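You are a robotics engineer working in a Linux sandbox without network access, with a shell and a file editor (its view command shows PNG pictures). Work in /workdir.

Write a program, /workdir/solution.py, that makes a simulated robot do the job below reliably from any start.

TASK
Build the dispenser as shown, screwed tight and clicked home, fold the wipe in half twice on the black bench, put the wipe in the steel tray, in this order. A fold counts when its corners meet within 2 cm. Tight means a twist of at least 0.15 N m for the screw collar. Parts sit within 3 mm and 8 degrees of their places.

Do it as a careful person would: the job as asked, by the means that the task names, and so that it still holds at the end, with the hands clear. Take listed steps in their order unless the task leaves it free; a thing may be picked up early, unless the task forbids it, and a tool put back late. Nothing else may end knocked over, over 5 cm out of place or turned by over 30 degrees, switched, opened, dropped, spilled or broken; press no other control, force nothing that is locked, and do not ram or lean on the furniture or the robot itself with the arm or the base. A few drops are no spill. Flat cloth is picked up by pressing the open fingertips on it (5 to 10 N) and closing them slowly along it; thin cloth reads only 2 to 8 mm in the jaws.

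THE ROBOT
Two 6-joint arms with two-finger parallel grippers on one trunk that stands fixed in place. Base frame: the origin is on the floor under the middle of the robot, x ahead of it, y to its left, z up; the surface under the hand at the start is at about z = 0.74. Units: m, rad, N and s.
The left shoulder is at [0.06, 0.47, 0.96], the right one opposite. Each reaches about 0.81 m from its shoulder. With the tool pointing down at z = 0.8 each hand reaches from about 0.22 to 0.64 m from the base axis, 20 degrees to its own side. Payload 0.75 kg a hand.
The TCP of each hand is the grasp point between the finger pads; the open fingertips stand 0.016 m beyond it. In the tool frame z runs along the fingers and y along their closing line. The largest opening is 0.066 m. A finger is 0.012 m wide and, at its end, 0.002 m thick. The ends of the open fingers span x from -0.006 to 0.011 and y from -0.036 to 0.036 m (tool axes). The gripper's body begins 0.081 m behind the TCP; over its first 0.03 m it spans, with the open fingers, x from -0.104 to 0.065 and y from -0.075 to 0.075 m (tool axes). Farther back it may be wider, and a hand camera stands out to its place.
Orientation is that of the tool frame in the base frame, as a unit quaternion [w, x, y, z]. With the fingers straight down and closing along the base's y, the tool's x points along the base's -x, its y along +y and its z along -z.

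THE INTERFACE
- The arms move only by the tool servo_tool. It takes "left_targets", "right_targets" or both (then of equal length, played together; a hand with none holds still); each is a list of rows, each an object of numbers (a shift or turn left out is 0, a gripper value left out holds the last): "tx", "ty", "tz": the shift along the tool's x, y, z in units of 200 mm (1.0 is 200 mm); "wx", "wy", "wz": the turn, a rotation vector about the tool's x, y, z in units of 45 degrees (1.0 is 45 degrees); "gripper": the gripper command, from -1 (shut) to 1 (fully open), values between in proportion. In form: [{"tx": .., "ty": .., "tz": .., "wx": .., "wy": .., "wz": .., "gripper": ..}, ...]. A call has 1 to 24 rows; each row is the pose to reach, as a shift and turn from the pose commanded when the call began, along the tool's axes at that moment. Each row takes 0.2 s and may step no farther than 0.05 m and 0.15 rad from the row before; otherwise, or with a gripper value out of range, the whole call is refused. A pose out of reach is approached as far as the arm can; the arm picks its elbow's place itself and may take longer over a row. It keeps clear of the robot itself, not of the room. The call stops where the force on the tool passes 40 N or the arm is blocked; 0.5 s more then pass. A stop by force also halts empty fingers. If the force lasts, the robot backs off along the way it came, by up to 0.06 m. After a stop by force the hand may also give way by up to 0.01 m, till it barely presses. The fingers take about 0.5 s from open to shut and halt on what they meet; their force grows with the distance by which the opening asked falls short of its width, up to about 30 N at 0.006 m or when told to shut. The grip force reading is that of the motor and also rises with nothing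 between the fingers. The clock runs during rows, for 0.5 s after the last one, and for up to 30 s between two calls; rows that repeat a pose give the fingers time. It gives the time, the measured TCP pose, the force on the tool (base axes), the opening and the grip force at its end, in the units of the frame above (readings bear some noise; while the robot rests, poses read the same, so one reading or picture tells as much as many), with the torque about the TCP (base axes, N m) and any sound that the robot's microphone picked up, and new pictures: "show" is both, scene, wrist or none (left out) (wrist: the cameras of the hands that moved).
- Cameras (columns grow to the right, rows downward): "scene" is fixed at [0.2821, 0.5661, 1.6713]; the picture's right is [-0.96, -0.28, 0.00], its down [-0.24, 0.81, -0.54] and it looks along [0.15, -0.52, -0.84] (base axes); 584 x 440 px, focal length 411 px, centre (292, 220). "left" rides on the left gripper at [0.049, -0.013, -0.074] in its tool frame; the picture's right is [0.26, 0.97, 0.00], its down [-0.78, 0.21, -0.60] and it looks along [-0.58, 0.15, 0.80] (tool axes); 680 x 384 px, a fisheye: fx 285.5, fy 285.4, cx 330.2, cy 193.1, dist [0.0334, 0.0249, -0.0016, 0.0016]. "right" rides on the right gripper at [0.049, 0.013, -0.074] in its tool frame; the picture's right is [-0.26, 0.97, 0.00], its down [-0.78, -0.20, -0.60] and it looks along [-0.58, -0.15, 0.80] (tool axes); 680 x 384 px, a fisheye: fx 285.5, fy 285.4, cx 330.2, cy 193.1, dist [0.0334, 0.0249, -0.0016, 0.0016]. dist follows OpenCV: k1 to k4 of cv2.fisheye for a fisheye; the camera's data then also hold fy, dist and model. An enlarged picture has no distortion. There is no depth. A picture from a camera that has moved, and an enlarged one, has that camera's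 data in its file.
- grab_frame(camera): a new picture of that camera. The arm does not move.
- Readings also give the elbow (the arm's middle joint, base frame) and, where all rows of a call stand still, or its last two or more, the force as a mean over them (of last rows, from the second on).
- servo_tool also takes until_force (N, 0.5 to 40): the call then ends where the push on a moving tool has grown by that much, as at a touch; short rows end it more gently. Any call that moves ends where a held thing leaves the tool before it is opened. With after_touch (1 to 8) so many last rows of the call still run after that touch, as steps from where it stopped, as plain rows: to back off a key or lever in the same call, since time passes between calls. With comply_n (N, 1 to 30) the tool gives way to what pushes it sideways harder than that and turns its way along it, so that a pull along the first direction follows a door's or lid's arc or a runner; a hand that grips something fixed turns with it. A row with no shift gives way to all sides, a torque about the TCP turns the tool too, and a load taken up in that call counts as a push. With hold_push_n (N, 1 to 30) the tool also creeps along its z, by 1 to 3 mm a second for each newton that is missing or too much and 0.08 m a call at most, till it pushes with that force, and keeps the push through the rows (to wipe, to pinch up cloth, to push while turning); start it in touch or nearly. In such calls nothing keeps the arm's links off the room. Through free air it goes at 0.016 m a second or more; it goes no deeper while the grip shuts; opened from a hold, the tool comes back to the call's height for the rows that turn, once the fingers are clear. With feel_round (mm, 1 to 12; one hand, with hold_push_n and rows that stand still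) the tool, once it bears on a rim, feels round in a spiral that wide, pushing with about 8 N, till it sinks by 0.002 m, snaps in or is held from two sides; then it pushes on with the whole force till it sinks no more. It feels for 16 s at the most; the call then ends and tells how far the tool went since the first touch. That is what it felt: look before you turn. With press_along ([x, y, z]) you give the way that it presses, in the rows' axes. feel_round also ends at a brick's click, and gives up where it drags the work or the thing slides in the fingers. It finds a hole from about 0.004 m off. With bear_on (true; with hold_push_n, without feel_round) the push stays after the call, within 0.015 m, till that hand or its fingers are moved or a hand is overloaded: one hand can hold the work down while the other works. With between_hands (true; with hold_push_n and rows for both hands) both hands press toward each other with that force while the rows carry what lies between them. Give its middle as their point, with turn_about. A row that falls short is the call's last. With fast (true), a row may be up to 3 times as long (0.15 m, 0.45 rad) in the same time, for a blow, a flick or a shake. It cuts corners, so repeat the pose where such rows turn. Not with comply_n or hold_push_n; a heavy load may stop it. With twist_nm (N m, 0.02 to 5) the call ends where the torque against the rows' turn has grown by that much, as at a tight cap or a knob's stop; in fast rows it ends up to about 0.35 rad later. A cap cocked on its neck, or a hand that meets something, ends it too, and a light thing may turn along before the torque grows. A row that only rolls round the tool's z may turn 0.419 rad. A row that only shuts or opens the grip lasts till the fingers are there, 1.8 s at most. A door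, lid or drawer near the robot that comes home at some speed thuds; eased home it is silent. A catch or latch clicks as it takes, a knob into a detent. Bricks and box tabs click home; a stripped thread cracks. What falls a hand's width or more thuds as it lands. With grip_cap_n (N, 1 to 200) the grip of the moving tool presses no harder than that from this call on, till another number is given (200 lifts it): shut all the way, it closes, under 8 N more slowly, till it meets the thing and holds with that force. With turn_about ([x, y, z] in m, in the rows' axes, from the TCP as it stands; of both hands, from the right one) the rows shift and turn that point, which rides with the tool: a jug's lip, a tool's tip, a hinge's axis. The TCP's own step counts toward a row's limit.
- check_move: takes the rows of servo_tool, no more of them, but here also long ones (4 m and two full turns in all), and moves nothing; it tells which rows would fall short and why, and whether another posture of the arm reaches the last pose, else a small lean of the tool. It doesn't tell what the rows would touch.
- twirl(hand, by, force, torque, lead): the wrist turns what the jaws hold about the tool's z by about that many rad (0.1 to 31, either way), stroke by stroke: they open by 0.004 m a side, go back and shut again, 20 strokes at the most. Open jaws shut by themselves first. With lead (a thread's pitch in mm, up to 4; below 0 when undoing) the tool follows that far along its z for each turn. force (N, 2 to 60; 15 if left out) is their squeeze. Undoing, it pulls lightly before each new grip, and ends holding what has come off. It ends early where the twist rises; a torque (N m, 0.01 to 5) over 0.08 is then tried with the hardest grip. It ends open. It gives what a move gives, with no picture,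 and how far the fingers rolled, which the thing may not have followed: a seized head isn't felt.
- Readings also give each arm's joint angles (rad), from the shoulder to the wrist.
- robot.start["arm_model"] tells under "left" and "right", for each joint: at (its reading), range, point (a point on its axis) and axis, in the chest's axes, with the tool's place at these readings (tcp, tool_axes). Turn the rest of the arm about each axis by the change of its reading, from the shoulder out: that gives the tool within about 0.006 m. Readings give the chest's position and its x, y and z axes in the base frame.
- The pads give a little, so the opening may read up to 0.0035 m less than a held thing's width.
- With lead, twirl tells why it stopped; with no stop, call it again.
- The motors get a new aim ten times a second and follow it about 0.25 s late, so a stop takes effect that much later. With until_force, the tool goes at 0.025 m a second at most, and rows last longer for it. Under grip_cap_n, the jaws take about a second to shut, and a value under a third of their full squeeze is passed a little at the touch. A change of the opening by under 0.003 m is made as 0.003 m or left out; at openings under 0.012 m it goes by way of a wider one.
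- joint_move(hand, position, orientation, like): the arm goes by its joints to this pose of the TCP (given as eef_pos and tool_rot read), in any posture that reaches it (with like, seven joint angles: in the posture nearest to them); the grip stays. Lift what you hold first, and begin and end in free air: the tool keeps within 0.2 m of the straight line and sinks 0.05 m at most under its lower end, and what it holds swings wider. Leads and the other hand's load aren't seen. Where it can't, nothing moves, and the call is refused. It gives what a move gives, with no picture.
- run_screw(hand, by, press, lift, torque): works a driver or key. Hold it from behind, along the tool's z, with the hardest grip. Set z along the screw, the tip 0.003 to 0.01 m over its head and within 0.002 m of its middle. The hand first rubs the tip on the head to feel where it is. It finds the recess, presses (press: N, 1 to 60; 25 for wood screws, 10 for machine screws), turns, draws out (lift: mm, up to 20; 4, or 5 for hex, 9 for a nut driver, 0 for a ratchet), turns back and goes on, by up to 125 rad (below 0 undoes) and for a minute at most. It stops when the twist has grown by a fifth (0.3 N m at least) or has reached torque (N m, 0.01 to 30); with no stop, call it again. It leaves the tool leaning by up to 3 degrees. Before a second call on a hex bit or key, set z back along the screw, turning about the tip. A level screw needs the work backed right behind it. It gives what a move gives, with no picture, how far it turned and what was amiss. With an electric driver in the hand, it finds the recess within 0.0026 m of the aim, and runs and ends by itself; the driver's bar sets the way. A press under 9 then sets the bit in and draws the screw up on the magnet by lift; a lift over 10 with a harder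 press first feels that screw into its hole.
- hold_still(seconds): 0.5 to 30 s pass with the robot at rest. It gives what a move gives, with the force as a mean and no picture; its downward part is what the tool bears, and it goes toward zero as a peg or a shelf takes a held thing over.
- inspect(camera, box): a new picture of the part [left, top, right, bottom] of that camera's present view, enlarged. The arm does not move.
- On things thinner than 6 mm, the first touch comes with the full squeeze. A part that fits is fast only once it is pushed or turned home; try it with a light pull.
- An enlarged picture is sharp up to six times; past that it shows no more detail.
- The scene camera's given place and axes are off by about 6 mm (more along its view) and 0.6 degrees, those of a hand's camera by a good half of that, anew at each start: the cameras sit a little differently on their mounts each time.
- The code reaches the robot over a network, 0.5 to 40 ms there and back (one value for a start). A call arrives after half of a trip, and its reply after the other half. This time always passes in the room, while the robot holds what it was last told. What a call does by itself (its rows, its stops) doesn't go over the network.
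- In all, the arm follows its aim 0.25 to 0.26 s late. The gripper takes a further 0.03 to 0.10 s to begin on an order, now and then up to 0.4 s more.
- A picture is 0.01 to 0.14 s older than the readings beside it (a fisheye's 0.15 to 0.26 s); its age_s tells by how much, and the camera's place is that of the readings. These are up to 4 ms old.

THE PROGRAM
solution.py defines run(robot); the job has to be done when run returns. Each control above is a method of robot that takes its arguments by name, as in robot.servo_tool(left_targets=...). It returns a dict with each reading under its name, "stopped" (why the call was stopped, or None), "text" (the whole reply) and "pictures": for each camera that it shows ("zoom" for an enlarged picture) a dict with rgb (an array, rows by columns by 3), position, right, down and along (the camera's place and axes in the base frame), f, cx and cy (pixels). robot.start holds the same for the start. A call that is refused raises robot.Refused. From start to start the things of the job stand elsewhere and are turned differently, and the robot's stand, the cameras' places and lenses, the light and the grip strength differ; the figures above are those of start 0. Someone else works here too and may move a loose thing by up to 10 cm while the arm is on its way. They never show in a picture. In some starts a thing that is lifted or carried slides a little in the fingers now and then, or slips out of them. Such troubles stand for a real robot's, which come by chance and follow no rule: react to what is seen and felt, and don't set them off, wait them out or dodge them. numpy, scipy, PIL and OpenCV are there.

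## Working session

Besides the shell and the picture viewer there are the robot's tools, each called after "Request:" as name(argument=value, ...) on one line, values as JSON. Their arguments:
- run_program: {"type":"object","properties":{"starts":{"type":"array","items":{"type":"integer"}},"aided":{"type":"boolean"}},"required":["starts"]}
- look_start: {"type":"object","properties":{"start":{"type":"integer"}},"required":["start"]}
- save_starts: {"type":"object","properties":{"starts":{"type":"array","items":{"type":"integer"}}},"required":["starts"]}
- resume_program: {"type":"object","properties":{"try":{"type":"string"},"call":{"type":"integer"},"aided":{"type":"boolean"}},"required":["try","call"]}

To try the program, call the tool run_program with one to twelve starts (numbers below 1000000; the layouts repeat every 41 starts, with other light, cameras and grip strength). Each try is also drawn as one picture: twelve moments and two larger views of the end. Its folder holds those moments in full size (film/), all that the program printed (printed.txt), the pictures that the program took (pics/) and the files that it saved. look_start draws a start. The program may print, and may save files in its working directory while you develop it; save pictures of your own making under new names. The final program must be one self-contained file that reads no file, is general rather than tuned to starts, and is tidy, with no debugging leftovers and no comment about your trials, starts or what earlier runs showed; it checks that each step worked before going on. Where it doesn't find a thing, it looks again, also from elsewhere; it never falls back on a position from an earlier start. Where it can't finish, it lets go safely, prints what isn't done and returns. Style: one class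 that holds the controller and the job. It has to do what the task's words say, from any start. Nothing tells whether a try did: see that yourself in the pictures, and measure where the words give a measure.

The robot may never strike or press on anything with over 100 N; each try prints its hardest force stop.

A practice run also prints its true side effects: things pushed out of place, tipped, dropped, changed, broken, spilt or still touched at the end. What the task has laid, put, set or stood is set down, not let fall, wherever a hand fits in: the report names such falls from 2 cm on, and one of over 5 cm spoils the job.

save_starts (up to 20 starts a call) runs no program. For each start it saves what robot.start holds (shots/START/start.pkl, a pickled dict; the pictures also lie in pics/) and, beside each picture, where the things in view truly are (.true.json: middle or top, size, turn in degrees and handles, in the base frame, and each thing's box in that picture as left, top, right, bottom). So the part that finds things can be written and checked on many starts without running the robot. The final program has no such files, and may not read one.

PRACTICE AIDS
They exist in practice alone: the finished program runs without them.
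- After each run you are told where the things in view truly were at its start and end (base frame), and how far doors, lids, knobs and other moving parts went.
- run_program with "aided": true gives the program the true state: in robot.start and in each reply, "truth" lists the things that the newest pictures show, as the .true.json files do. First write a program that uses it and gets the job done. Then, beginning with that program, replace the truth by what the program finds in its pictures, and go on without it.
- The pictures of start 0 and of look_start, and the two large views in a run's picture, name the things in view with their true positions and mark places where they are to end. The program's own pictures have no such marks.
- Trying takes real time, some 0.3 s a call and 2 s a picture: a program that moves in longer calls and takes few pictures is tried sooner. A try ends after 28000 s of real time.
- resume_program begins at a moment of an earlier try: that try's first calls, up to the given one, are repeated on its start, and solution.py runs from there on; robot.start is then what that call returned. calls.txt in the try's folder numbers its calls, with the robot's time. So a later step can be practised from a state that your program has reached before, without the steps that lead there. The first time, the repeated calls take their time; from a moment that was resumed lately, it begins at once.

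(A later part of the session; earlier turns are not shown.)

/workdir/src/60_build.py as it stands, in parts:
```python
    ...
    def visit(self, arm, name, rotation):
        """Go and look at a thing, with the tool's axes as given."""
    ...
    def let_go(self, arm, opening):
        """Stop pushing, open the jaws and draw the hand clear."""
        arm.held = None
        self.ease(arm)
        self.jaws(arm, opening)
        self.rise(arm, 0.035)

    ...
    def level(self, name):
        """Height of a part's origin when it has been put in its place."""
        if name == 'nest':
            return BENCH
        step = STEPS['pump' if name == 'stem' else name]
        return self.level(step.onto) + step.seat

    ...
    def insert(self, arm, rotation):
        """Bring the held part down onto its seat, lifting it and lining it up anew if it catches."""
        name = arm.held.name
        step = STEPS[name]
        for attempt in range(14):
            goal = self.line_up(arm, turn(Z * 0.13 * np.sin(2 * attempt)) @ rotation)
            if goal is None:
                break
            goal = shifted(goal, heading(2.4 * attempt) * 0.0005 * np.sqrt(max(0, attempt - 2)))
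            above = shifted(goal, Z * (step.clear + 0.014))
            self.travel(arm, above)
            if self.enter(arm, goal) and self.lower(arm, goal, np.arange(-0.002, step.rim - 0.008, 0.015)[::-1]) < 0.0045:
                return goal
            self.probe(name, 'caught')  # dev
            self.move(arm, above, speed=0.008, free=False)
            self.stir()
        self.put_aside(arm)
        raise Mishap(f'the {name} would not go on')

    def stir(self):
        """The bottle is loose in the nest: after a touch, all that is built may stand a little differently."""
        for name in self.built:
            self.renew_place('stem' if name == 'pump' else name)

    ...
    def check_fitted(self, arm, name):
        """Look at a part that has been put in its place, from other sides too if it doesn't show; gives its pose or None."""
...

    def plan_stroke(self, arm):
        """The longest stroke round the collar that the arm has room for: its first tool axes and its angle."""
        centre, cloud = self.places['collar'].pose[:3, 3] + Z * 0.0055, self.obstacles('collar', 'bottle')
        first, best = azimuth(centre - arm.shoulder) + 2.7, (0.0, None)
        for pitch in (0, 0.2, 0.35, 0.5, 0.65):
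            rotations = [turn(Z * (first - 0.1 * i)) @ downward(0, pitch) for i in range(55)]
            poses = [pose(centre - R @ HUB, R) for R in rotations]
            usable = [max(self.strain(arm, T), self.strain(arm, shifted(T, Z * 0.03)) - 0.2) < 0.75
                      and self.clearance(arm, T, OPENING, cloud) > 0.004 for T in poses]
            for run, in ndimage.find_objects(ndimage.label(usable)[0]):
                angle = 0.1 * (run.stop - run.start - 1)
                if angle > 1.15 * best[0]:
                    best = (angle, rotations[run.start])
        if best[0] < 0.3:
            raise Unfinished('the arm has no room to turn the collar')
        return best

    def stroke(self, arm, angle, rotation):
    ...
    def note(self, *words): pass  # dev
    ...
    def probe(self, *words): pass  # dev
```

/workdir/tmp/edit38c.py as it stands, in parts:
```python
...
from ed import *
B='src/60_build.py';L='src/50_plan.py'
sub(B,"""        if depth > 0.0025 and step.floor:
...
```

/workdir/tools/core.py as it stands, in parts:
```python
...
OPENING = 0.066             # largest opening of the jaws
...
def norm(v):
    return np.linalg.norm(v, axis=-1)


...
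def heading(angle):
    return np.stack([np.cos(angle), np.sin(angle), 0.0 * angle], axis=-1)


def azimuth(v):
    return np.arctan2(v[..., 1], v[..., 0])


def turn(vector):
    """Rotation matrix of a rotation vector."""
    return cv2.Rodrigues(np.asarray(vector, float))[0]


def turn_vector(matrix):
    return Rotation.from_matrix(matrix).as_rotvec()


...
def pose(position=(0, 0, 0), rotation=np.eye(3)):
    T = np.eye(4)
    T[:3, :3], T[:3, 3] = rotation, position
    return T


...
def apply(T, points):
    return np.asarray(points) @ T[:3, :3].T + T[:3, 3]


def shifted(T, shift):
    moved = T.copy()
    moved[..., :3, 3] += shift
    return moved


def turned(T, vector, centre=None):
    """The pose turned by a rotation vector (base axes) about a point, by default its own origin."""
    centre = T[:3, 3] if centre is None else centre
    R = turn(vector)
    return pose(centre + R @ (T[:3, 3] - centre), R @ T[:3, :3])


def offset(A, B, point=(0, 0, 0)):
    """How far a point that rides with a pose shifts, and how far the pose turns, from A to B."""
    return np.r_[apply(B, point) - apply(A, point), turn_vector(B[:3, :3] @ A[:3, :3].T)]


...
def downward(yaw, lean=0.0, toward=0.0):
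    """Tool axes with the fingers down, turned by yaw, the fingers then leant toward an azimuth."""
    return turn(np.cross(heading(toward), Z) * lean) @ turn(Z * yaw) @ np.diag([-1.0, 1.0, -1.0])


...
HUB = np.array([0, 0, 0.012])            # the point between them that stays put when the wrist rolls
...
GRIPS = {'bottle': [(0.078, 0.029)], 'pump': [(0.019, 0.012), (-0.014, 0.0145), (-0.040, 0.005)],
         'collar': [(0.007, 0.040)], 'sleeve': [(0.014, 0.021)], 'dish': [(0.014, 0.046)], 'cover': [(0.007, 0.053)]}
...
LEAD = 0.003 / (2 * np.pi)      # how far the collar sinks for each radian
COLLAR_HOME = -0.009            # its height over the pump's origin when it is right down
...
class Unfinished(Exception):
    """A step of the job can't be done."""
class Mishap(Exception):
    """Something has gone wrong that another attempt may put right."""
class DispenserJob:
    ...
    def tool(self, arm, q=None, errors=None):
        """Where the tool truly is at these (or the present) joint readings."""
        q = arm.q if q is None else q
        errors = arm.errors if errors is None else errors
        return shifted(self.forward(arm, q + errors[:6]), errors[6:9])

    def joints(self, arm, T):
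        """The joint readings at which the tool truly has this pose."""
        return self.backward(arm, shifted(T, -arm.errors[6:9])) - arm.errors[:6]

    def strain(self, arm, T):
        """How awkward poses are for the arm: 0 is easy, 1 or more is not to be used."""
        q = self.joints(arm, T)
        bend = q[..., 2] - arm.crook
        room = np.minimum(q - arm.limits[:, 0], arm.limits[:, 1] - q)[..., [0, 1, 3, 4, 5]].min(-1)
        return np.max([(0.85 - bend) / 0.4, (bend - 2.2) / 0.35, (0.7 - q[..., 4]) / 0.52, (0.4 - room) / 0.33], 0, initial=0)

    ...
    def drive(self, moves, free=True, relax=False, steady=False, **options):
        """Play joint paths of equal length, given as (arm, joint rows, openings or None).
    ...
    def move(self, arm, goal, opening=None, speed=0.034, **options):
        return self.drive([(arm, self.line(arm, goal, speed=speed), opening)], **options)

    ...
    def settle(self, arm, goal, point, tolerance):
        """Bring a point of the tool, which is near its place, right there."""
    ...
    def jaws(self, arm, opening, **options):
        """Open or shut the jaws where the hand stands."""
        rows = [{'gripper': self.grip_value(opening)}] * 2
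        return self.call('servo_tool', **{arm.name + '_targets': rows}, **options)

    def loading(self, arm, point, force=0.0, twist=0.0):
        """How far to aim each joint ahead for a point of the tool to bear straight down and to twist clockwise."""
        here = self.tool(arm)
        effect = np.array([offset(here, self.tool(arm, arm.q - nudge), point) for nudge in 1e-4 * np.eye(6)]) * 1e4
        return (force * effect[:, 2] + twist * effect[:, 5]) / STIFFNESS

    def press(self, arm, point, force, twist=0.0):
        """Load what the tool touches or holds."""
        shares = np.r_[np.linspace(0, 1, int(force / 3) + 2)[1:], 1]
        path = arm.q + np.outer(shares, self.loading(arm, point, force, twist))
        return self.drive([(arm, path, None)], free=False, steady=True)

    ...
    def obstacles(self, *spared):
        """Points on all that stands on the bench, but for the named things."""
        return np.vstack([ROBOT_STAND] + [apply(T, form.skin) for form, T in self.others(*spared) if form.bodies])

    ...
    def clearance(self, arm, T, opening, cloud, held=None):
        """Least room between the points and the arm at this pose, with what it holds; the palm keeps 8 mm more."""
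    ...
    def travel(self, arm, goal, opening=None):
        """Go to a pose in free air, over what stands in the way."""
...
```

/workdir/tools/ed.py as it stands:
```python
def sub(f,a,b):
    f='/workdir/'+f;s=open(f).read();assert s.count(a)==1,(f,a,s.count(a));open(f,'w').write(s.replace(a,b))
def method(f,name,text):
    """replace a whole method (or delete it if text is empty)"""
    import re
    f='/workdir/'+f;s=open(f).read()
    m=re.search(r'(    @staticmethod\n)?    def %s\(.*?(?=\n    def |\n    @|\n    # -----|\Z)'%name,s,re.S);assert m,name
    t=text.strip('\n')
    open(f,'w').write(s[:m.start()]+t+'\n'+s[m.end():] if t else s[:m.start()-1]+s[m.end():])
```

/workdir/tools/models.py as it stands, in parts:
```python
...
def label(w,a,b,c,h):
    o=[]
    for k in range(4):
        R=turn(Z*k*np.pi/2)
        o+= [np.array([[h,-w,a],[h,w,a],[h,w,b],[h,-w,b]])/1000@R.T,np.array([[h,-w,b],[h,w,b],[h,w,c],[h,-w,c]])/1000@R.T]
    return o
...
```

```bash
cd /workdir && cat src/70_wipe.py src/80_job.py
```

```text
    # ------------------------------------------------------------------ seeing the wipe

    @staticmethod
    def paleness(view, colours):
        """How much brighter and bluer than the bench in a view these colours are: about 1 for the wipe."""
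        pixels = view.rgb[::4, ::4].reshape(-1, 3)
        share = pixels[:, 1] / np.percentile(pixels[:, 1], 98)
        ratios = np.log((colours + 5) / (np.median(pixels[np.abs(share - 0.48) < 0.17], axis=0) + 5))
        red, green, blue = np.moveaxis(ratios, -1, 0)
        return np.maximum(green, 0.1 * green) + 1.4 * np.maximum(green + blue - 2 * red, 0)

    def cloth(self, views, centre, reach, cell):
        """Points of the largest pale patch on the bench within reach of a centre, and points seen to be bare."""
        counts = np.full(2, 4 * int(reach / cell / 2))
        origin = centre[:2] - (counts - 1) * cell / 2
        points = np.dstack([origin + np.moveaxis(np.indices(counts), 0, 2) * cell, np.full(counts, BENCH)])
        votes = 0
        for view in views:
            image, weight = self.chart(view, origin, cell, counts, BENCH + 0.003)
            votes += weight * np.sign(self.paleness(view, cv2.GaussianBlur(image, (0, 0), 0.8)) - 0.5)
        free = (self.room_at(points) > 0) & (np.abs(apply(inverse(self.places['tray'].pose), points)).max(2) > 0.112)
        patches, _ = ndimage.label(ndimage.binary_opening((votes > 0) & free))
        return points[patches == np.bincount(patches.ravel(), minlength=2)[1:].argmax() + 1], points[votes < 0]

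    def overlook(self, centre, aside=0.0):
        """Three pictures from the right hand, high over a spot or a little to one side of it."""
        arm = self.right
        way = azimuth(centre - arm.shoulder) + aside
        spot = arm.shoulder + heading(way) * np.clip(norm((centre - arm.shoulder)[:2]) - 0.12, 0.3, 0.45)
        return self.tour(arm, [(*spot[:2], 0.97, way + yaw, lean, way) for yaw, lean in ((0.6, 0), (0, -0.35), (-0.6, 0))])

    def find_tray(self):
        """See where the tray stands now, and map the room that is left over the bench."""
        last = self.places.pop('tray', None)
        views = self.overlook(last.pose[:3, 3]) if last else []
        if not (last and self.locate('tray', views, (last.pose[:3, 3], 0.13))
                or self.locate('tray', views + self.tour(self.right, STATIONS['right']), TRAY_AREA)):
            raise Mishap('the tray is nowhere to be seen')
        self.map_room()

    def find_wipe(self):
        """Look down on the wipe; gives its corners, in the order of the supposed outline whose sides it has."""
        centre, views = self.outlines[0].mean(0), []
        for aside in (0, 0.25, -0.25):
            views += self.overlook(centre, aside)
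            points, bare = self.cloth(views, centre, 0.32, 0.002)
            self.show_cloth('wipe', views, centre, 0.32, 0.002, points)  # dev
            for outline in self.outlines if len(points) > 2000 else ():
                centre, corner = points.mean(0), self.corner(outline, 0, 1)
                first = self.bisector(corner) + np.pi
                first += wrap(np.radians(cv2.minAreaRect(points[:, :2].astype(np.float32))[2] + 45) - first, np.pi / 2)
                ways = first - np.sign(np.linalg.det(corner)) * np.arange(4) * np.pi / 2
                seen = np.array([self.apex(points, heading(way)) for way in ways])
                beside = np.vstack([seen + 0.012 * heading(ways + side) for side in (-np.pi / 2, np.pi / 2)])
                whole = cKDTree(bare).query(beside)[0].max() < 0.005
                self.note('OUTLINE', *seen[:, :2], self.sides(seen), self.sides(outline), whole)  # dev
                if np.abs(self.sides(seen) - self.sides(outline)).max() < 0.035 and (whole or aside < 0):
                    self.outlines = [seen]
                    return seen
        raise Unfinished("the wipe doesn't lie flat and square")

    @staticmethod
    def sides(outline):
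        return norm(outline - np.roll(outline, -1, axis=0))

    @staticmethod
    def apex(points, outward):
        """Where the two edges meet that bound the points at a right-angled corner."""
        sides = [heading(azimuth(outward) + way * np.pi / 4) for way in (-1, 1)]
        near = points[points @ outward > (points @ outward).max() - 0.018]
        return Z * BENCH + sum(side * np.percentile(near @ side, 99) for side in sides)

    @staticmethod
    def flat_apex(points, bare, corner):
        """Where the edges of a single layer meet near a corner; None if it is tucked under, which makes it blunt."""
        points, bare = (apply(inverse(corner), each)[:, :2] for each in (points, bare))
        tip = points[points.sum(1).argmin()]
        outer = cKDTree(bare).query([points - 0.001, points - 0.005])[0].max(0) < 0.0008
        rim = points[outer & (norm(points - tip) < 0.055)] - tip
        edges = [edge[edge[:, 0] > edge[:, 1] + 0.003] for edge in (rim, rim[:, ::-1])]
        if min(map(len, edges)) < 12:
            return None
        slopes, offsets = np.transpose([np.polyfit(*edge.T, 1) for edge in edges[::-1]])
        if slopes.sum() < -0.1 or np.abs(slopes).max() > 0.6:
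            return None
        return apply(corner, np.r_[tip + (offsets + slopes * offsets[::-1]) / (1 - slopes.prod()), 0])

    def find_corner(self, arm, corner, reach, flat=False):
        """How far from its supposed place the hand's camera shows a corner of the wipe, or None if it doesn't."""
        view, point = self.look(arm), corner[:3, 3]
        points, bare = self.cloth([view], point, reach + (0.05 if flat else 0.025), 0.001)
        self.show_cloth('corner', [view], point, reach + (0.05 if flat else 0.025), 0.001, points, corner)  # dev
        if min(len(points), len(bare)) < 300:
            return None
        apex = self.flat_apex(points, bare, corner) if flat else self.apex(points, -heading(self.bisector(corner)))
        if apex is None:
            self.note('BLUNT', arm.name, '#%d' % (self.n - 1))  # dev
            return None
        self.seen(arm, corner, apex - point, np.sum(norm(bare - apex) < 0.015), norm(points - apex).min())  # dev
        plain = np.sum(norm(bare - apex) < 0.015) > 100 and norm(points - apex).min() < 0.02
        return apex - point if (flat or plain) and norm(apex - point) < reach else None

    # ------------------------------------------------------------------ planning for the wipe

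    @staticmethod
    def corner(outline, index, other):
        """The frame of a corner of an outline: its y runs along the edge to the other corner, its x along the second."""
        edges = unit(outline[[(2 * index - other) % 4, other % 4]] - outline[index])
        return pose(outline[index], np.vstack([edges, Z]).T)

    @staticmethod
    def bisector(corner):
        return azimuth(corner[:, 0] + corner[:, 1])

    @staticmethod
    def wipe_pose(outline):
        """The frame in the middle of an outline's first side, with x inward; of the halved wipe that is the open side."""
        return pose(outline[:2].mean(0), turn(Z * (azimuth(outline[0] - outline[1]) - np.pi / 2)))

    @staticmethod
    def tiptoe(point, yaws, leans):
        """Tool poses with the fingertips at a point; a lean is a level vector, as long as the fingers lean that way."""
        T = np.zeros((*np.shape(leans)[:-1], 4, 4)) + np.eye(4)
        turns = Rotation.from_rotvec(np.cross(leans, Z)) * Rotation.from_rotvec(np.multiply.outer(yaws, Z))
        T[..., :3, :3] = turns.as_matrix() @ downward(0)
        return shifted(T, point - T[..., :3, :3] @ TIP + Z * 0.005 * np.abs(T[..., 2, :1]))

    def posture(self, stance):
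        return self.joints(stance.arm, self.tiptoe(stance.point, stance.yaw, stance.lean))

    def map_room(self):
        """Note for each cell over the bench how far it is from the nearest thing."""
        tops, rim = np.full(MAP_SIZE[:2], -1), apply(self.places['tray'].pose, resample(FORMS['tray'].lines[0], CELL)[0])
        cells = np.clip(np.round((np.vstack([self.obstacles('tray'), rim]) - MAP_ORIGIN) / CELL).astype(int), 0, MAP_SIZE - 1)
        np.maximum.at(tops, tuple(cells[:, :2].T), cells[:, 2])
        self.room = ndimage.distance_transform_edt(ndimage.grey_closing(tops, 5)[..., None] < np.arange(MAP_SIZE[2])) * CELL

    def room_at(self, points):
        cells = np.clip(((points - MAP_ORIGIN) / CELL + 0.5).astype(int), 0, MAP_SIZE - 1)
        return self.room[cells[..., 0], cells[..., 1], cells[..., 2]]

    def spare_room(self, outline):
        """How far the wipe would lie from the things on the bench and from its front edge."""
        rim = resample(outline, 0.015)[0]
        return min(self.room_at(rim).min(), outline[:, 0].min() - self.places['nest'].pose[0, 3] + NEST_SETBACK)

    def leeway(self, arm, point, postures, opening):
        """The room round hand and forearm in each posture with the fingertips at a point, and the hand's probes."""
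        q = postures + arm.errors[:6]
        elbow = Rotation.from_euler('ZY', np.c_[q[:, 0], q[:, 1] + q[:, 2]])
        turns = (elbow * Rotation.from_euler('ZYZ', q[:, 3:])).as_matrix().transpose(0, 2, 1)
        point = point + Z * 0.005 * np.abs(turns[:, :1, 2:])
        hand = point + (HAND_PROBES[:, :3] + np.outer(HAND_PROBES[:, 4], Y * opening) - TIP) @ turns
        forearm = point - [TIP + Z * arm.lengths[2]] @ turns - elbow.apply(Z)[:, None] * np.arange(0, 0.25, 0.04)[:, None]
        rooms = np.minimum(self.room_at(hand), hand[..., 2] - BENCH + 0.012) - HAND_PROBES[:, 3]
        return np.minimum(rooms.min(1), self.room_at(forearm).min(1) - 0.05), hand

    def stance(self, arm, corner, gap, spots, yaws, leans, costs, opening=0.02, before=None):
        """The cheapest of these yaws and leans with which the fingertips can stand at spots in a corner's frame.

        The hand keeps within gap of the fingertips on the side of the other hand, and clear of things on its way
        from the stance before. A cost of 100 or more means that it is out of easy reach or short of room.
        """
        yaws = yaws + np.zeros(len(leans))
        for point in apply(corner, spots):
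            T = self.tiptoe(point, yaws, leans)
            q, strain = self.joints(arm, T), self.strain(arm, T)
            costs = costs + strain ** 2 + 100 * (strain > 0.95) * strain + 100 * (np.abs(q[:, 5] - q[:, 0] + yaws) > np.pi)
            q, yaws, leans, costs = (each[costs < costs.min() + 50] for each in (q, yaws, leans, costs))
            room, hand = self.leeway(arm, point, q, opening)
            room = np.minimum(room, gap - ((hand - point) @ corner[:3, 1]).max(1))
            for share in (0.25, 0.5, 0.75) if before else ():
                between = point + share * (before.point - point), q + share * (self.posture(before) - q)
                room = np.minimum(room, self.leeway(arm, *between, opening)[0] + 0.005)
            costs = costs + 0.5 * np.exp(-np.maximum(room, 0) / 0.01) + (room < 0) * (100 - 1e4 * room)
        best = costs.argmin()
        return Record(arm=arm, point=apply(corner, spots[0]), yaw=yaws[best], lean=leans[best], cost=costs[best])

    def pinching(self, route):
        """The stance for pinching the wipe at the start of a route, with a fingertip down on either side of the corner."""
        style, inward = route.style, self.bisector(route.source)
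        skews, tilts = np.mgrid[-style.skew:style.skew + 0.01:0.1, -1:1:41j].reshape(2, -1)
        spots, leans = np.outer([style.bite, style.bite + style.give], X + Y), heading(route.yaw + skews) * tilts[:, None]
        costs = 2.5 * norm(leans - heading(inward) * style.lean) ** 2 + 500 * skews ** 2
        stance = self.stance(route.arm, route.source, style.gap, spots, route.yaw + skews, leans, costs, style.opening)
        return self.displaced(stance, heading(inward - np.pi / 2) * 1.8 * style.bite * (stance.yaw - route.yaw))

    def pressing(self, arm, frame, spots, yaw):
        """The stance for pressing both open fingertips on spots of the wipe."""
        leans = np.outer(np.arange(-20, 21) * 0.05, heading(yaw))
        return self.stance(arm, frame, np.inf, spots, yaw, leans, norm(leans) ** 2, OPENING)

    def passing(self, route, stop, before=None, watch=False):
        """The stance at a stop of a hand's route; with watch, its camera shows the bench round the target."""
        target, pinch, (*spot, swivel, over, care) = route.target, route.pinch, stop
        side, twists = np.sign(np.linalg.det(target)), TWISTS if before else [0]
        wanted = (turn(Z * (route.turn + side * swivel)) @ turn(np.cross(Z, route.source[:3, 0]) * over)
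                  @ self.tiptoe(0, pinch.yaw, pinch.lean)[:3, :3])
        rest, rough = downward(0) @ wanted.T @ TILTS, pinch.yaw + route.turn + side * (swivel + 0.62 * over)
        yaws = rough + np.clip(wrap(azimuth(rest[:, 0] + np.cross(rest[:, 1], Z)) - rough), -0.5, 0.5)
        yaws, leans = np.add.outer(twists, yaws).ravel(), np.tile(LEANS, (len(twists), 1))
        T = self.tiptoe(apply(target, spot), yaws, leans)
        costs = care * np.arccos(np.clip((np.sum(T[:, :3, :3] * wanted, (1, 2)) - 1) / 2, -1, 1)) ** 2
        costs += 3 * np.repeat(twists, len(LEANS)) ** 2
        if watch:
            here, around = self.tool(route.arm), apply(target, lathe((0, 15), (0, 40))[::6])
            around = apply(here, (around - T[:, None, :3, 3]) @ T[:, :3, :3]).reshape(-1, 3)
            costs -= 5 * self.in_sight(self.imagine(route.arm, here), around).reshape(len(T), -1).mean(1)
        stance = self.stance(route.arm, target, route.style.gap, [spot], yaws, leans, costs, before=before)  # dev
        stance.rest = np.degrees(np.abs(turn_vector(self.tiptoe(0, stance.yaw, stance.lean)[:3, :3] @ wanted.T) @ target[:3, 1::-1]))  # dev
        return stance  # dev
        return self.stance(route.arm, target, route.style.gap, [spot], yaws, leans, costs, before=before)

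    def plan_route(self, arm, source, target, style, limit):
        """How a hand, either way round, can bring a part of the wipe from source to target at a cost under the limit."""
        best, way = Record(cost=np.inf), azimuth(source[:3, 3] - arm.shoulder)
        if limit <= 0 or max(norm(T[:2, 3] - arm.shoulder[:2]) for T in (source, target)) > REACH:
            return best
        for yaw in way + wrap(self.bisector(source) - way + np.array([0, np.pi])):
            route = Record(arm=arm, source=source, target=target, style=style, yaw=yaw,
                           turn=wrap(azimuth(target[:, 1]) - azimuth(source[:, 1])))
            route.pinch, ends = self.pinching(route), [stops[-1] for stops, _, _ in style.legs.values()]
            route.cost = route.pinch.cost
            for stop in (ends[-1], *ends[:-1][:2]):
                if route.cost < min(limit, best.cost):
                    route.cost += self.passing(route, stop).cost
            if route.cost < min(limit, best.cost):
                best = route
        return best

    def plan_routes(self, before, after, sources, targets, style, limit):
< truncated lines 233-358 >
...   def touch_down(self, stance):
        """Set the open fingertips on the bench and bear on them; gives how far they have strayed as they landed."""
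        arm, goal = stance.arm, self.tiptoe(stance.point, stance.yaw, stance.lean)
        self.move(arm, shifted(goal, Z * 0.012), speed=0.01, relax=True)
        self.settle(arm, shifted(goal, Z * 0.012), TIP, 0.0015)
        self.move(arm, shifted(goal, -Z * 0.001), speed=0.005, free=False, steady=True)
        for _ in range(4):
            before = self.tool(arm)
            self.press(arm, TIP, 4)
            self.note('touch', arm.name, offset(goal, before, TIP)[:3], offset(goal, self.tool(arm), TIP)[:3], 'roll', self.tool(arm)[2, 1], arm.force)  # dev
            if offset(before, self.tool(arm), TIP)[2] > -0.0012:
                break
        return offset(goal, self.tool(arm), TIP)[:3] * [1, 1, 0]

    def gather(self, routes):
        """Shut the jaws slowly along the bench, giving way inward as the corners rise between them."""
        starts = [self.tool(route.arm) for route in routes]
        for _ in range(4):
            widths, moves = np.r_[np.arange(0, max(route.arm.width for route in routes), 0.005)[::-1], 0, 0], []
            for route, start in zip(routes, starts):
                arm, give = route.arm, route.source[:3, :3] @ (X + Y) * route.style.give
                openings = np.minimum(widths, arm.width)
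                path = [self.joints(arm, shifted(start, give * (1 - opening / route.style.opening))) for opening in openings]
                moves.append((arm, path + self.loading(arm, TIP, 3), openings))
            if not self.drive(moves, free=False, steady=True, grip_cap_n=200)['stopped']:
                break

    def carry(self, stops, speed, force=0.0):
        """Move the hands together through the stops, each a list of stances; the fingertips go straight."""
        arms, postures, rows = [stance.arm for stance in stops[0]], np.array([list(map(self.posture, stop)) for stop in stops]), []
        for before, after in zip(postures, postures[1:]):
            ends = [(self.tool(arm, a), self.tool(arm, b)) for arm, a, b in zip(arms, before, after)]
            length = max(max(norm(offset(A, B, TIP)[:3]) / speed, angle_between(A, B) / max(0.08, 2.4 * speed)) for A, B in ends)
            for share in self.eased(length):
                poses = map(self.tool, arms, before + share * (after - before))
                rows.append([self.joints(arm, shifted(T, apply(A + share * (B - A) - T, TIP)))
                             for arm, T, (A, B) in zip(arms, poses, ends)])
        paths = np.swapaxes(np.add(rows, [self.loading(arm, TIP, force) for arm in arms]), 0, 1)
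        for _ in range(4):
            if not self.drive([(arm, path, None) for arm, path in zip(arms, paths)], free=False)['stopped']:
                return
            paths = paths[:, sum(norm(path - arm.q) for arm, path in zip(arms, paths)).argmin():]
        raise Mishap('a hand is blocked')

    def follow(self, routes, leg):
        """Move the hands through a leg of their routes."""
        ways, ((*stops, last), speed, watchers) = [], routes[0].style.legs[leg]
        for index, route in enumerate(routes):
            way = [route.stance]
            for stop in stops:
                way.append(self.passing(route, stop, way[-1]))
            route.stance = self.passing(route, last, way[-1], index < watchers)
            ways.append(way + [route.stance])
        self.note('stances', leg, *[[(round(s.cost), 'bend', *map(round, s.rest), 'yaw', round(np.degrees(s.yaw)), *(np.linalg.solve(r.target[:3, :3], s.lean)[:2] * 100).round().astype(int).tolist()) for s in way[1:]] for r, way in zip(routes, ways)])  # dev
        self.carry(list(zip(*ways)), speed)
        self.probe('wipe', leg)  # dev

    def straddle(self, route, deeper):
        """Set a hand's fingertips on either side of the corner that it is to pinch."""
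        self.hover(self.pinching(route), route.style.opening)
        miss = self.find_corner(route.arm, route.source, 0.04)
        if miss is None:
            self.hover(self.displaced(self.pinching(route), route.source[:3, :3] @ [-0.012, -0.012, 0.025]), route.style.opening)
            miss = self.find_corner(route.arm, route.source, 0.04)
        if miss is None:
            raise Mishap('a corner of the wipe is not where it was')
        route.source, route.misses = shifted(route.source, miss), route.misses + [miss]
        route.stance = route.pinch = self.displaced(self.pinching(route), route.source[:3, :3] @ (X + Y) * deeper)
        self.note('stance', route.arm.name, route.stance.point, 'yaw', np.degrees(route.stance.yaw), 'lean', route.stance.lean @ heading(self.bisector(route.source)), 'cost', route.stance.cost, 'seen', miss)  # dev
        stray = self.touch_down(route.stance)
        if norm(stray) > 0.0022:
            self.touch_down(self.displaced(route.stance, -0.8 * stray))

    def pinch(self, routes):
        """Take hold of the wipe where the routes begin and lift it a little."""
        self.routes = routes  # dev
        for route, firm in zip(routes, routes[0].style.firm):
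            route.firm, route.misses = firm, []
        for attempt in range(5):
            for route in routes:
                self.straddle(route, 0.0015 * min(attempt, 2))
            self.gather(routes)
            down = [self.displaced(route.stance, apply(self.tool(route.arm), TIP) - route.stance.point) for route in routes]
            for route, stance in zip(routes, down):
                route.stance = self.displaced(stance, route.source[:3, :3] @ [0.005, 0, 0.035])
            self.carry([down, [route.stance for route in routes]], 0.012)
            for route in routes:
                self.anchor(route.arm)
            self.note('WIDTHS', *[route.arm.width for route in routes])  # dev
            routes = [route for route in routes if not (route.firm if attempt < 2 else 0.0006) < route.arm.width < 0.012]
            if not routes:
                return
        raise Mishap("the wipe can't be pinched")

    def release(self, routes):
        """Open the jaws no more than the cloth needs and draw the fingers out of it."""
        for stance in (route.stance for route in routes):
            self.settle(stance.arm, self.tiptoe(stance.point, stance.yaw, stance.lean), TIP, 0.002)
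        self.probe('wipe', 'down')  # dev
        self.call('servo_tool', **{route.arm.name + '_targets': [{'gripper': self.grip_value(route.style.slack)}] * 3
                                   for route in routes})
        for route in routes:
            self.carry([[route.stance], [self.displaced(route.stance, route.target[:3, :3] @ route.style.exit)]], 0.01)
        self.probe('wipe', 'laid')  # dev

    def aim_at_corners(self, routes, reach, flat=True):
        """Look where the two corners lie that the held ones are to meet; tells whether they are found."""
        misses = [self.find_corner(route.arm, route.target, reach, flat) for route in routes]
        if any(miss is None for miss in misses):
            return False
        along = routes[0].target[:3, 0]
        ahead = np.outer(misses @ along, along)
        for route, shift in zip(routes, ahead + (misses - ahead).mean(0)):
            route.target = shifted(route.target, shift)
        return True

    def fold_once(self, routes):
        """Let the open wipe hang from two corners, lay its lower half on the bench and the upper half on that."""
        self.pinch(routes)
        for _ in range(6):
            for leg in ('hang', 'land', 'return'):
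                self.follow(routes, leg)
            if self.aim_at_corners(routes, 0.065):
                break
        else:
            self.aim_at_corners(routes, 0.08, flat=False)
        self.follow(routes, 'approach')
        self.aim_at_corners(routes, 0.03)
        self.follow(routes, 'lay')
        self.release(routes)

    def fold_again(self, routes):
        """Draw the halved wipe back by one end, turn that end over onto the other and smooth the open side."""
        (first, second), along, across = routes, *routes[0].target[:3, :2].T
        self.pinch(routes)
        misses = [route.misses[0] for route in routes]
        skew = along * (along @ (misses[1] - misses[0]))
        first.target, second.target = shifted(first.target, misses[0]), shifted(second.target, misses[0] + skew)
        self.follow(routes, 'haul')
        self.follow(routes, 'return')
        miss = self.find_corner(first.arm, shifted(first.target, along * 0.022), 0.06)
        ahead, aside = (0, 0) if miss is None else (0.82 * miss @ along, 0.85 * miss @ across)
        second.target, pivot = shifted(second.target, -2 * skew), apply(first.target, (0.27, 0.07, 0))
        for route in routes:
            route.target = shifted(turned(route.target, np.cross(across, along) * aside / 0.24, pivot), along * ahead)
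        self.follow(routes, 'lay')
        self.release(routes)
        self.smooth(first.target)
        self.probe('wipe', 'smooth')  # dev

    def smooth(self, corner):
        """Walk the fingertips from the crease to a corner: the rear one pins the wipe while the other strokes ahead."""
        options = [self.pressing(arm, corner, [(0.1, 0.02, 0), (0.03, 0.02, 0)], azimuth(corner[:, 1]) + half_turns * np.pi)
                   for arm in self.arms for half_turns in (-1, 0, 1)]
        stance, ahead = cheapest(*options), -corner[:3, 0]
        if stance.cost > 130:
            return
        arm, openings, start = stance.arm, np.linspace(0.013, 0.063, 10), self.tiptoe(stance.point, stance.yaw, stance.lean)
        self.note('smooth', arm.name, stance.cost, stance.lean)  # dev
        self.make_way(stance)
        self.hover(self.displaced(stance, Z * 0.005), openings[0])
        self.touch_down(self.displaced(stance, Z * 0.003))
        rear = stance.point - ahead * openings[0] / 2
        for step in range(3):
            way = 1 - 2 * (step % 2)
            pin = rear + ahead * (step // 2 * np.ptp(openings) + step % 2 * openings[-1])
            pin[2] = BENCH + offset(start, self.tool(arm), TIP)[2] - abs(self.tool(arm)[2, 1]) * arm.width / 2 - 0.001
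            widths, tilt = np.pad(openings[::way], 1, 'edge'), np.cross(ahead, Z) * way * 0.08
            path = [self.joints(arm, turned(shifted(start, pin - stance.point + ahead * way * width / 2), tilt, pin))
                    for width in widths]
            self.drive([(arm, path + self.loading(arm, TIP, 3), widths)], free=False)
            T = self.tool(arm)  # dev
            self.note('walk', step, *sorted([apply(inverse(corner) @ T, TIP + Y * s * arm.width / 2) for s in (1, -1)], key=lambda p: -p[0]), arm.force)  # dev
        self.rise(arm, 0.04)

    def slide(self, stances):
        """Press both fingertips on the wipe and take it along over the bench."""
        arm = stances[0].arm
        self.hover(stances[0], OPENING)
        self.touch_down(stances[0])
        for before, after in zip(stances, stances[1:]):
            sunk = offset(self.tiptoe(before.point, before.yaw, before.lean), self.tool(arm), TIP)[2]
            self.carry([[self.displaced(stance, Z * sunk)] for stance in (before, after)], 0.008, force=7)
            self.note('slide', arm.name, offset(self.tiptoe(after.point, after.yaw, after.lean), self.tool(arm), TIP), arm.force)  # dev
        self.rise(arm, 0.04)
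        self.probe('wipe', 'slid')  # dev

    def stand_back(self):
        """Let go of the wipe, if a hand still holds it, and take both hands away."""
        for arm in self.arms:
            if arm.width < 0.012:
                self.jaws(arm, 0.03)
        for arm in self.arms:
            self.park(arm)

    def fold_wipe(self):
        """Work on the wipe till a look shows it folded twice."""
        for attempt in range(8):
            self.stand_back()
            outline = self.find_wipe()
            folds = round(4 - self.sides(outline).sum() / SIDE)
            self.probe('wipe', 'found')  # dev
            if folds == 2:
                return
            for limit in (100, 400):
                plan = (self.plan_first_fold, self.plan_second_fold)[folds](outline, limit)
                if attempt < 2 + 3 * folds:
                    plan = cheapest(plan, (self.plan_open_slide, self.plan_halved_slide)[folds](outline, min(limit, plan.cost)))
                if plan.cost < np.inf:
                    break
            else:
                raise Unfinished('the arms have no room to fold the wipe')
            self.outlines.insert(0, plan.result)
            self.planned(plan)  # dev
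            plan.work(plan.routes)
        raise Unfinished("the wipe doesn't stay folded")

    def lay_in_tray(self):
        """Draw the folded wipe into the tray and see that none of it is left outside."""
        self.stand_back()
        self.find_tray()
        plan = self.plan_laying(self.find_wipe(), 600)
        if plan.cost == np.inf:
            raise Unfinished("the folded wipe can't be reached")
        self.planned(plan)  # dev
        self.pinch(plan.routes)
        self.follow(plan.routes, 'lift')
        self.follow(plan.routes, 'lay')
        self.release(plan.routes)
        centre = self.places['tray'].pose[:3, 3]
        views = self.overlook(centre + Y * 0.1)
        self.locate('tray', views, (centre, 0.13))
        outside, _ = self.cloth(views, centre + Y * 0.1, 0.24, 0.002)
        self.show_cloth('tray', views, centre + Y * 0.1, 0.24, 0.002, outside)  # dev
        self.note('OUTSIDE', len(outside))  # dev
        if len(outside) > 1500:
            raise Mishap('the wipe is not in the tray')

    def show_cloth(self, *words): pass  # dev
    def planned(self, *words): pass  # dev
    def seen(self, *words): pass  # dev

    # ------------------------------------------------------------------ the job

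    def fold_twice(self):
        self.stand_back()
        self.outlines = [self.wipe_corners()]
        self.persist(self.find_tray, attempts=2)
        self.rate_sites()
        self.persist(self.fold_wipe, attempts=3)

    def withdraw(self):
        """Set down what the hands still hold and take them away."""
        try:
            if self.left.held:
                self.put_aside(self.left)
        except Mishap as mishap:
            print(f'While letting go, {mishap}.')
        self.stand_back()

    def work(self):
        steps = [('look over the bench', self.survey), ('build the dispenser', self.build_dispenser),
                 ('fold the wipe twice', self.fold_twice),
                 ('put the wipe in the tray', lambda: self.persist(self.lay_in_tray, attempts=3))]
        try:
            while steps:
                steps[0][1]()
                print(f'Done: {steps.pop(0)[0]}.')
        except (Unfinished, self.robot.Refused) as trouble:
            print(f"Not done: {', '.join(name for name, _ in steps)}, because {trouble}.")
        self.withdraw()
```

```bash
cd /workdir && cp src/60_build.py tmp/60_build_039.py && cat > tmp/edit1.py <<'EOF'
import sys;sys.path.insert(0,'tools')
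from ed import *
f='src/60_build.py'
method(f,'plan_stroke','''    def plan_stroke(self, arm):
        """A stroke round the collar, as long as the arm has room for and one call can watch: its angle and first tool axes."""
        centre, cloud = self.places['collar'].pose[:3, 3] + Z * 0.0055, self.obstacles('collar', 'bottle')
        first, best = azimuth(centre - arm.shoulder) + 2.7, (0.0, None)
        for pitch in (0, 0.2, 0.35, 0.5, 0.65):
            rotations = [turn(Z * (first - 0.1 * i)) @ downward(0, pitch) for i in range(55)]
            poses = [pose(centre - R @ HUB, R) for R in rotations]
            usable = [max(self.strain(arm, T), self.strain(arm, shifted(T, Z * 0.03)) - 0.2) < 0.75
                      and self.clearance(arm, T, OPENING, cloud) > 0.004 for T in poses]
            for run, in ndimage.find_objects(ndimage.label(usable)[0]):
                steps = min(run.stop - run.start - 1, 23)
                if 0.1 * steps > 1.3 * best[0]:
                    best = (0.1 * steps, rotations[(run.start + run.stop - 1 - steps) // 2])
        if best[0] < 0.3:
            raise Unfinished('the arm has no room to turn the collar')
        return best
''')
method(f,'stroke','''    def on_collar(self, arm, centre):
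        """Tells whether the jaws are shut across the middle of the collar."""
        stray = norm((apply(self.tool(arm), HUB) - centre)[:2])
        return abs(arm.width - GRIPS['collar'][0][1]) < 0.004 and stray < 0.007

    def tighten(self, arm, centre):
        """Twist the collar with the hardest grip; tells whether it withstands far more than it has to."""
        self.jaws(arm, 0, grip_cap_n=200)
        for _ in range(6):
            self.press(arm, HUB, 3, twist=0.55)
            self.note('tighten', apply(self.tool(arm), HUB) - centre, arm.width, arm.force, arm.torque[2])  # dev
            if arm.torque[2] > 0.42 or not self.on_collar(arm, centre):
                break
        return arm.torque[2] > 0.42

    def stroke(self, arm, angle, rotation):
        """Turn the collar on with a light grip and, where it stops, tighten it; tells whether it is tight."""
        seen = self.visit(arm, 'collar', rotation)
        seen = self.check_fitted(arm, 'collar') if seen is None else seen
        if seen is None:
            raise Mishap('the collar is not to be seen on the bottle')
        centre = seen[:3, 3] + Z * 0.0055
        goal = pose(centre - rotation @ HUB, rotation)
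        self.travel(arm, shifted(goal, Z * 0.025))
        self.move(arm, goal, 0.056, speed=0.01, relax=True)
        self.settle(arm, goal, HUB, 0.001)
        self.jaws(arm, 0, grip_cap_n=16)
        if not self.on_collar(arm, centre):
            self.let_go(arm, 0.056)
            raise Mishap('the collar was not between the fingers')
        start, load = self.tool(arm), self.loading(arm, HUB, force=3)
        angles = np.linspace(0, angle, round(angle / 0.1) + 1)[1:]
        path = [self.joints(arm, shifted(turned(goal, -Z * a, centre), -Z * LEAD * a)) + load for a in angles]
        reply = self.drive([(arm, path, None)], free=False, steady=rotation[2, 2] < -0.999, twist_nm=0.18)
        done = -turn_vector(self.tool(arm)[:3, :3] @ start[:3, :3].T)[2]
        self.note('turn', angle, rotation[2, 2], done, offset(goal, self.tool(arm), HUB)[:3], arm.force, arm.torque[2], reply['stopped'])  # dev
        self.probe('collar', 'turn')  # dev
        tight = bool(reply['stopped']) and self.on_collar(arm, centre) and self.tighten(arm, centre)
        self.let_go(arm, 0.056)
        place = self.places['collar']
        place.guess[2, 3] = max(place.guess[2, 3] - LEAD * done, self.level('pump') + COLLAR_HOME)
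        self.stir()
        return tight
''')
sub(f,"for attempt in range(14):","for attempt in range(20):")
sub(f,"heading(2.4 * attempt) * 0.0005 * np.sqrt(max(0, attempt - 2))","heading(2.4 * attempt) * 0.00065 * np.sqrt(max(0, attempt - 1))")
EOF
python tmp/edit1.py && sed -n 228,362p src/70_wipe.py
```

```text
            if route.cost < min(limit, best.cost):
                best = route
        return best

    def plan_routes(self, before, after, sources, targets, style, limit):
        """How both hands can bring two corners of one outline to two corners of another."""
        plan = Record(cost=0, routes=[])
        for arm, way in zip(self.arms, (1, -1)):
            plan.routes.append(self.plan_route(arm, self.corner(before, *sources[::way]), self.corner(after, *targets[::way]),
                                               style, limit - plan.cost))
            plan.cost += plan.routes[-1].cost
        return plan

    def plan_laying(self, outline, limit):
        """How to draw the folded wipe by its closed corner over the rim of the tray and into its middle."""
        best, tray, source = Record(cost=np.inf), self.places['tray'].pose, self.corner(outline, 2, 3)
        for way in np.pi / 2 + wrap(azimuth(tray[:, 0]), np.pi / 2) + np.array([-0.6, 0.6]):
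            change = wrap(way - self.bisector(source))
            target = pose(tray[:3, 3] - heading(way) * 0.105 - Y * 0.008, turn(Z * change) @ source[:3, :3])
            tail = apply(source, (0.07, 0.07, 0)) - target[:3, 3]
            cost = 2 * change ** 2 + 30 * np.cross(tail, heading(way))[2] ** 2
            route = self.plan_route(self.right, source, target, TRAY_LAYING, min(limit, best.cost) - cost)
            if route.cost < np.inf:
                best = Record(cost=cost + route.cost, routes=[route])
        return best

    def plan_second_fold(self, outline, limit):
        """How to turn one end of the halved wipe over onto the other; the first route is that on its open side."""
        best, outline = Record(cost=np.inf), apply(self.wipe_pose(outline), HALVED)
        for end, haul in product(([0, 3], [1, 2]), HAULS):
            sources = sorted(end, key=lambda i: -outline[i, 1])
            targets = [i ^ 1 for i in sources]
            after = outline + unit(outline[sources[0]] - outline[targets[0]]) * haul
            after[sources] += 0.43 * (after[targets] - after[sources])
            room, bound = self.spare_room(after), min(limit, best.cost)
            if room > 0.008:
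                plan = self.plan_routes(outline, after, sources, targets, SECOND_FOLD, bound)
                after[sources] = after[targets] + unit(after[sources] - after[targets]) * SIDE / 2
                result = after[sorted(targets) + end[::-1]]
                routes, along = plan.routes[::1 if sources == end else -1], unit(outline[0] - outline[1])
                shoulder = self.arms[sources != end].shoulder
                cost = plan.cost + 0.02 / room + HEAD_ON * (unit((after[end[0] ^ 1] - shoulder) * (X + Y)) @ along) ** 2
                cost += self.plan_laying(result + Y * 0.025, bound - cost).cost
                if cost < bound:
                    best = Record(cost=cost, work=self.fold_again, routes=routes, result=result)
        return best

    def rate_sites(self):
        """Note the places that have room for the halved wipe, and what the second fold costs at and round each."""
        outlines = [apply(pose((x, y, BENCH), turn(Z * yaw)), HALVED)
                    for x, y, yaw in np.mgrid[0.22:0.62:0.02, -0.28:0.2:0.02, -np.pi:np.pi:np.pi / 12].reshape(3, -1).T]
        outlines.sort(key=lambda outline: norm(outline.mean(0)[:2] - [0.45, 0]))
        sites = [Record(outline=outline, room=room) for outline in outlines if (room := self.spare_room(outline)) > 0.015][:900]
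        costs = np.array([self.plan_second_fold(site.outline, 70).cost for site in sites])
        ends = np.array([site.outline[:2].ravel() for site in sites])
        for site, cost, end in zip(sites, costs, ends):
            site.cost = cost + 40 / (1 + np.sum(costs[norm(ends - end) < 0.065] < np.inf))
        self.sites = sorted(sites, key=lambda site: site.cost)

    def plan_slide(self, outline, result, cost, limit):
        """How one hand can slide the wipe from one outline to another, where the rest of the work has this cost."""
        best, start = Record(cost=np.inf), self.wipe_pose(outline)
        form = apply(inverse(start), outline)
        change = offset(start, self.wipe_pose(result), form.mean(0))
        shares = np.linspace(0, 1, int(max(norm(change[:3]) / 0.04, abs(change[5]) / 0.3)) + 2)
        poses = [shifted(turned(start, change[3:] * share, outline.mean(0)), change[:3] * share) for share in shares]
        if cost > limit or any(self.spare_room(apply(T, form)) < 0.004 for T in poses[1:]):
            return best
        ahead = change[:3] @ start[:3, :3]
        spot = form.mean(0) + ahead / (norm(ahead) + 0.1 * abs(change[5]) + 0.001) * (0.3 * np.ptp(form, axis=0) - 0.013)
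        for arm, yaw in product(self.arms, np.arange(-4, 5) * np.pi / 2 + azimuth(start[:, 0])):
            total, stances = cost + 2 * np.sin(yaw - azimuth(start[:, 0])) ** 2, []
            for T, share in zip(poses, shares):
                if total < min(limit, best.cost):
                    stances.append(self.pressing(arm, T, [spot], yaw + change[5] * share))
                    total += stances[-1].cost
            if total < min(limit, best.cost):
                best = Record(cost=total, work=self.slide, routes=stances, result=result)
        return best

    def plan_halved_slide(self, outline, limit):
        """How to slide the halved wipe to a place where it can be folded again."""
        best, start, options = Record(cost=np.inf), self.wipe_pose(outline), []
        for site in takewhile(lambda site: site.cost + SLIDING < limit, self.sites):
            change = offset(start, self.wipe_pose(site.outline), HALVED.mean(0))
            length = 40 * norm(change[:3]) + 12 * abs(change[5])
            if length > 0.8:
                options.append((site.cost + 0.04 / site.room + SLIDING + length, site.outline))
        for cost, result in sorted(options, key=lambda option: option[0])[:12]:
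            best = cheapest(best, self.plan_slide(apply(start, HALVED), result, cost, min(limit, best.cost)))
        return best

    def plan_open_slide(self, outline, limit):
        """How to slide the open wipe to a place where it is easier to pick up."""
        best = Record(cost=np.inf)
        for length, way in product((0.05, 0.1), np.arange(8) * np.pi / 4):
            result, cost, bound = outline + heading(way) * length, SLIDING / 3 + 40 * length, min(limit, best.cost)
            if self.spare_room(result) > 0.008:
                cost += self.plan_first_fold(result, bound - cost).cost
                best = cheapest(best, self.plan_slide(outline, result, cost, bound))
        return best

    def plan_first_fold(self, outline, limit):
        """How to lift the open wipe by one side, lay half of it down and bring that side back onto the other."""
        best = Record(cost=np.inf)
        for site, i in product(self.sites, range(4)):
            way, bound = 1 if outline[i - 1, 1] > outline[i, 1] else -1, min(limit, best.cost) - 0.04 / site.room
            if abs(wrap(azimuth(site.outline[1] - site.outline[0]) - azimuth(outline[i] - outline[i - 1]))) < 1.3:
                plan = self.plan_routes(outline, site.outline, [(i - 1) % 4, i][::way], [0, 1][::way], FIRST_FOLD,
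                                        bound - min(site.cost, self.sites[0].cost + SLIDING))
                cost = plan.cost + min(site.cost, self.plan_halved_slide(site.outline, min(site.cost, bound - plan.cost)).cost)
                if cost < bound:
                    best = Record(cost=cost + 0.04 / site.room, work=self.fold_once, routes=plan.routes, result=site.outline)
        return best

    # ------------------------------------------------------------------ handling the wipe

    @staticmethod
    def displaced(stance, shift):
        return Record(**{**vars(stance), 'point': stance.point + shift})

    def hover(self, stance, opening):
        self.travel(stance.arm, self.tiptoe(stance.point + Z * 0.035, stance.yaw, stance.lean), opening)

    def make_way(self, stance):
        """Take the other hand away if it is near where this one is to work."""
        other = self.arms[stance.arm is self.left]
        if norm(self.tool(other)[:3, 3] - stance.point) < 0.3:
            self.park(other)

    def touch_down(self, stance):
        """Set the open fingertips on the bench and bear on them; gives how far they have strayed as they landed."""
        arm, goal = stance.arm, self.tiptoe(stance.point, stance.yaw, stance.lean)
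        self.move(arm, shifted(goal, Z * 0.012), speed=0.01, relax=True)
        self.settle(arm, shifted(goal, Z * 0.012), TIP, 0.0015)
```

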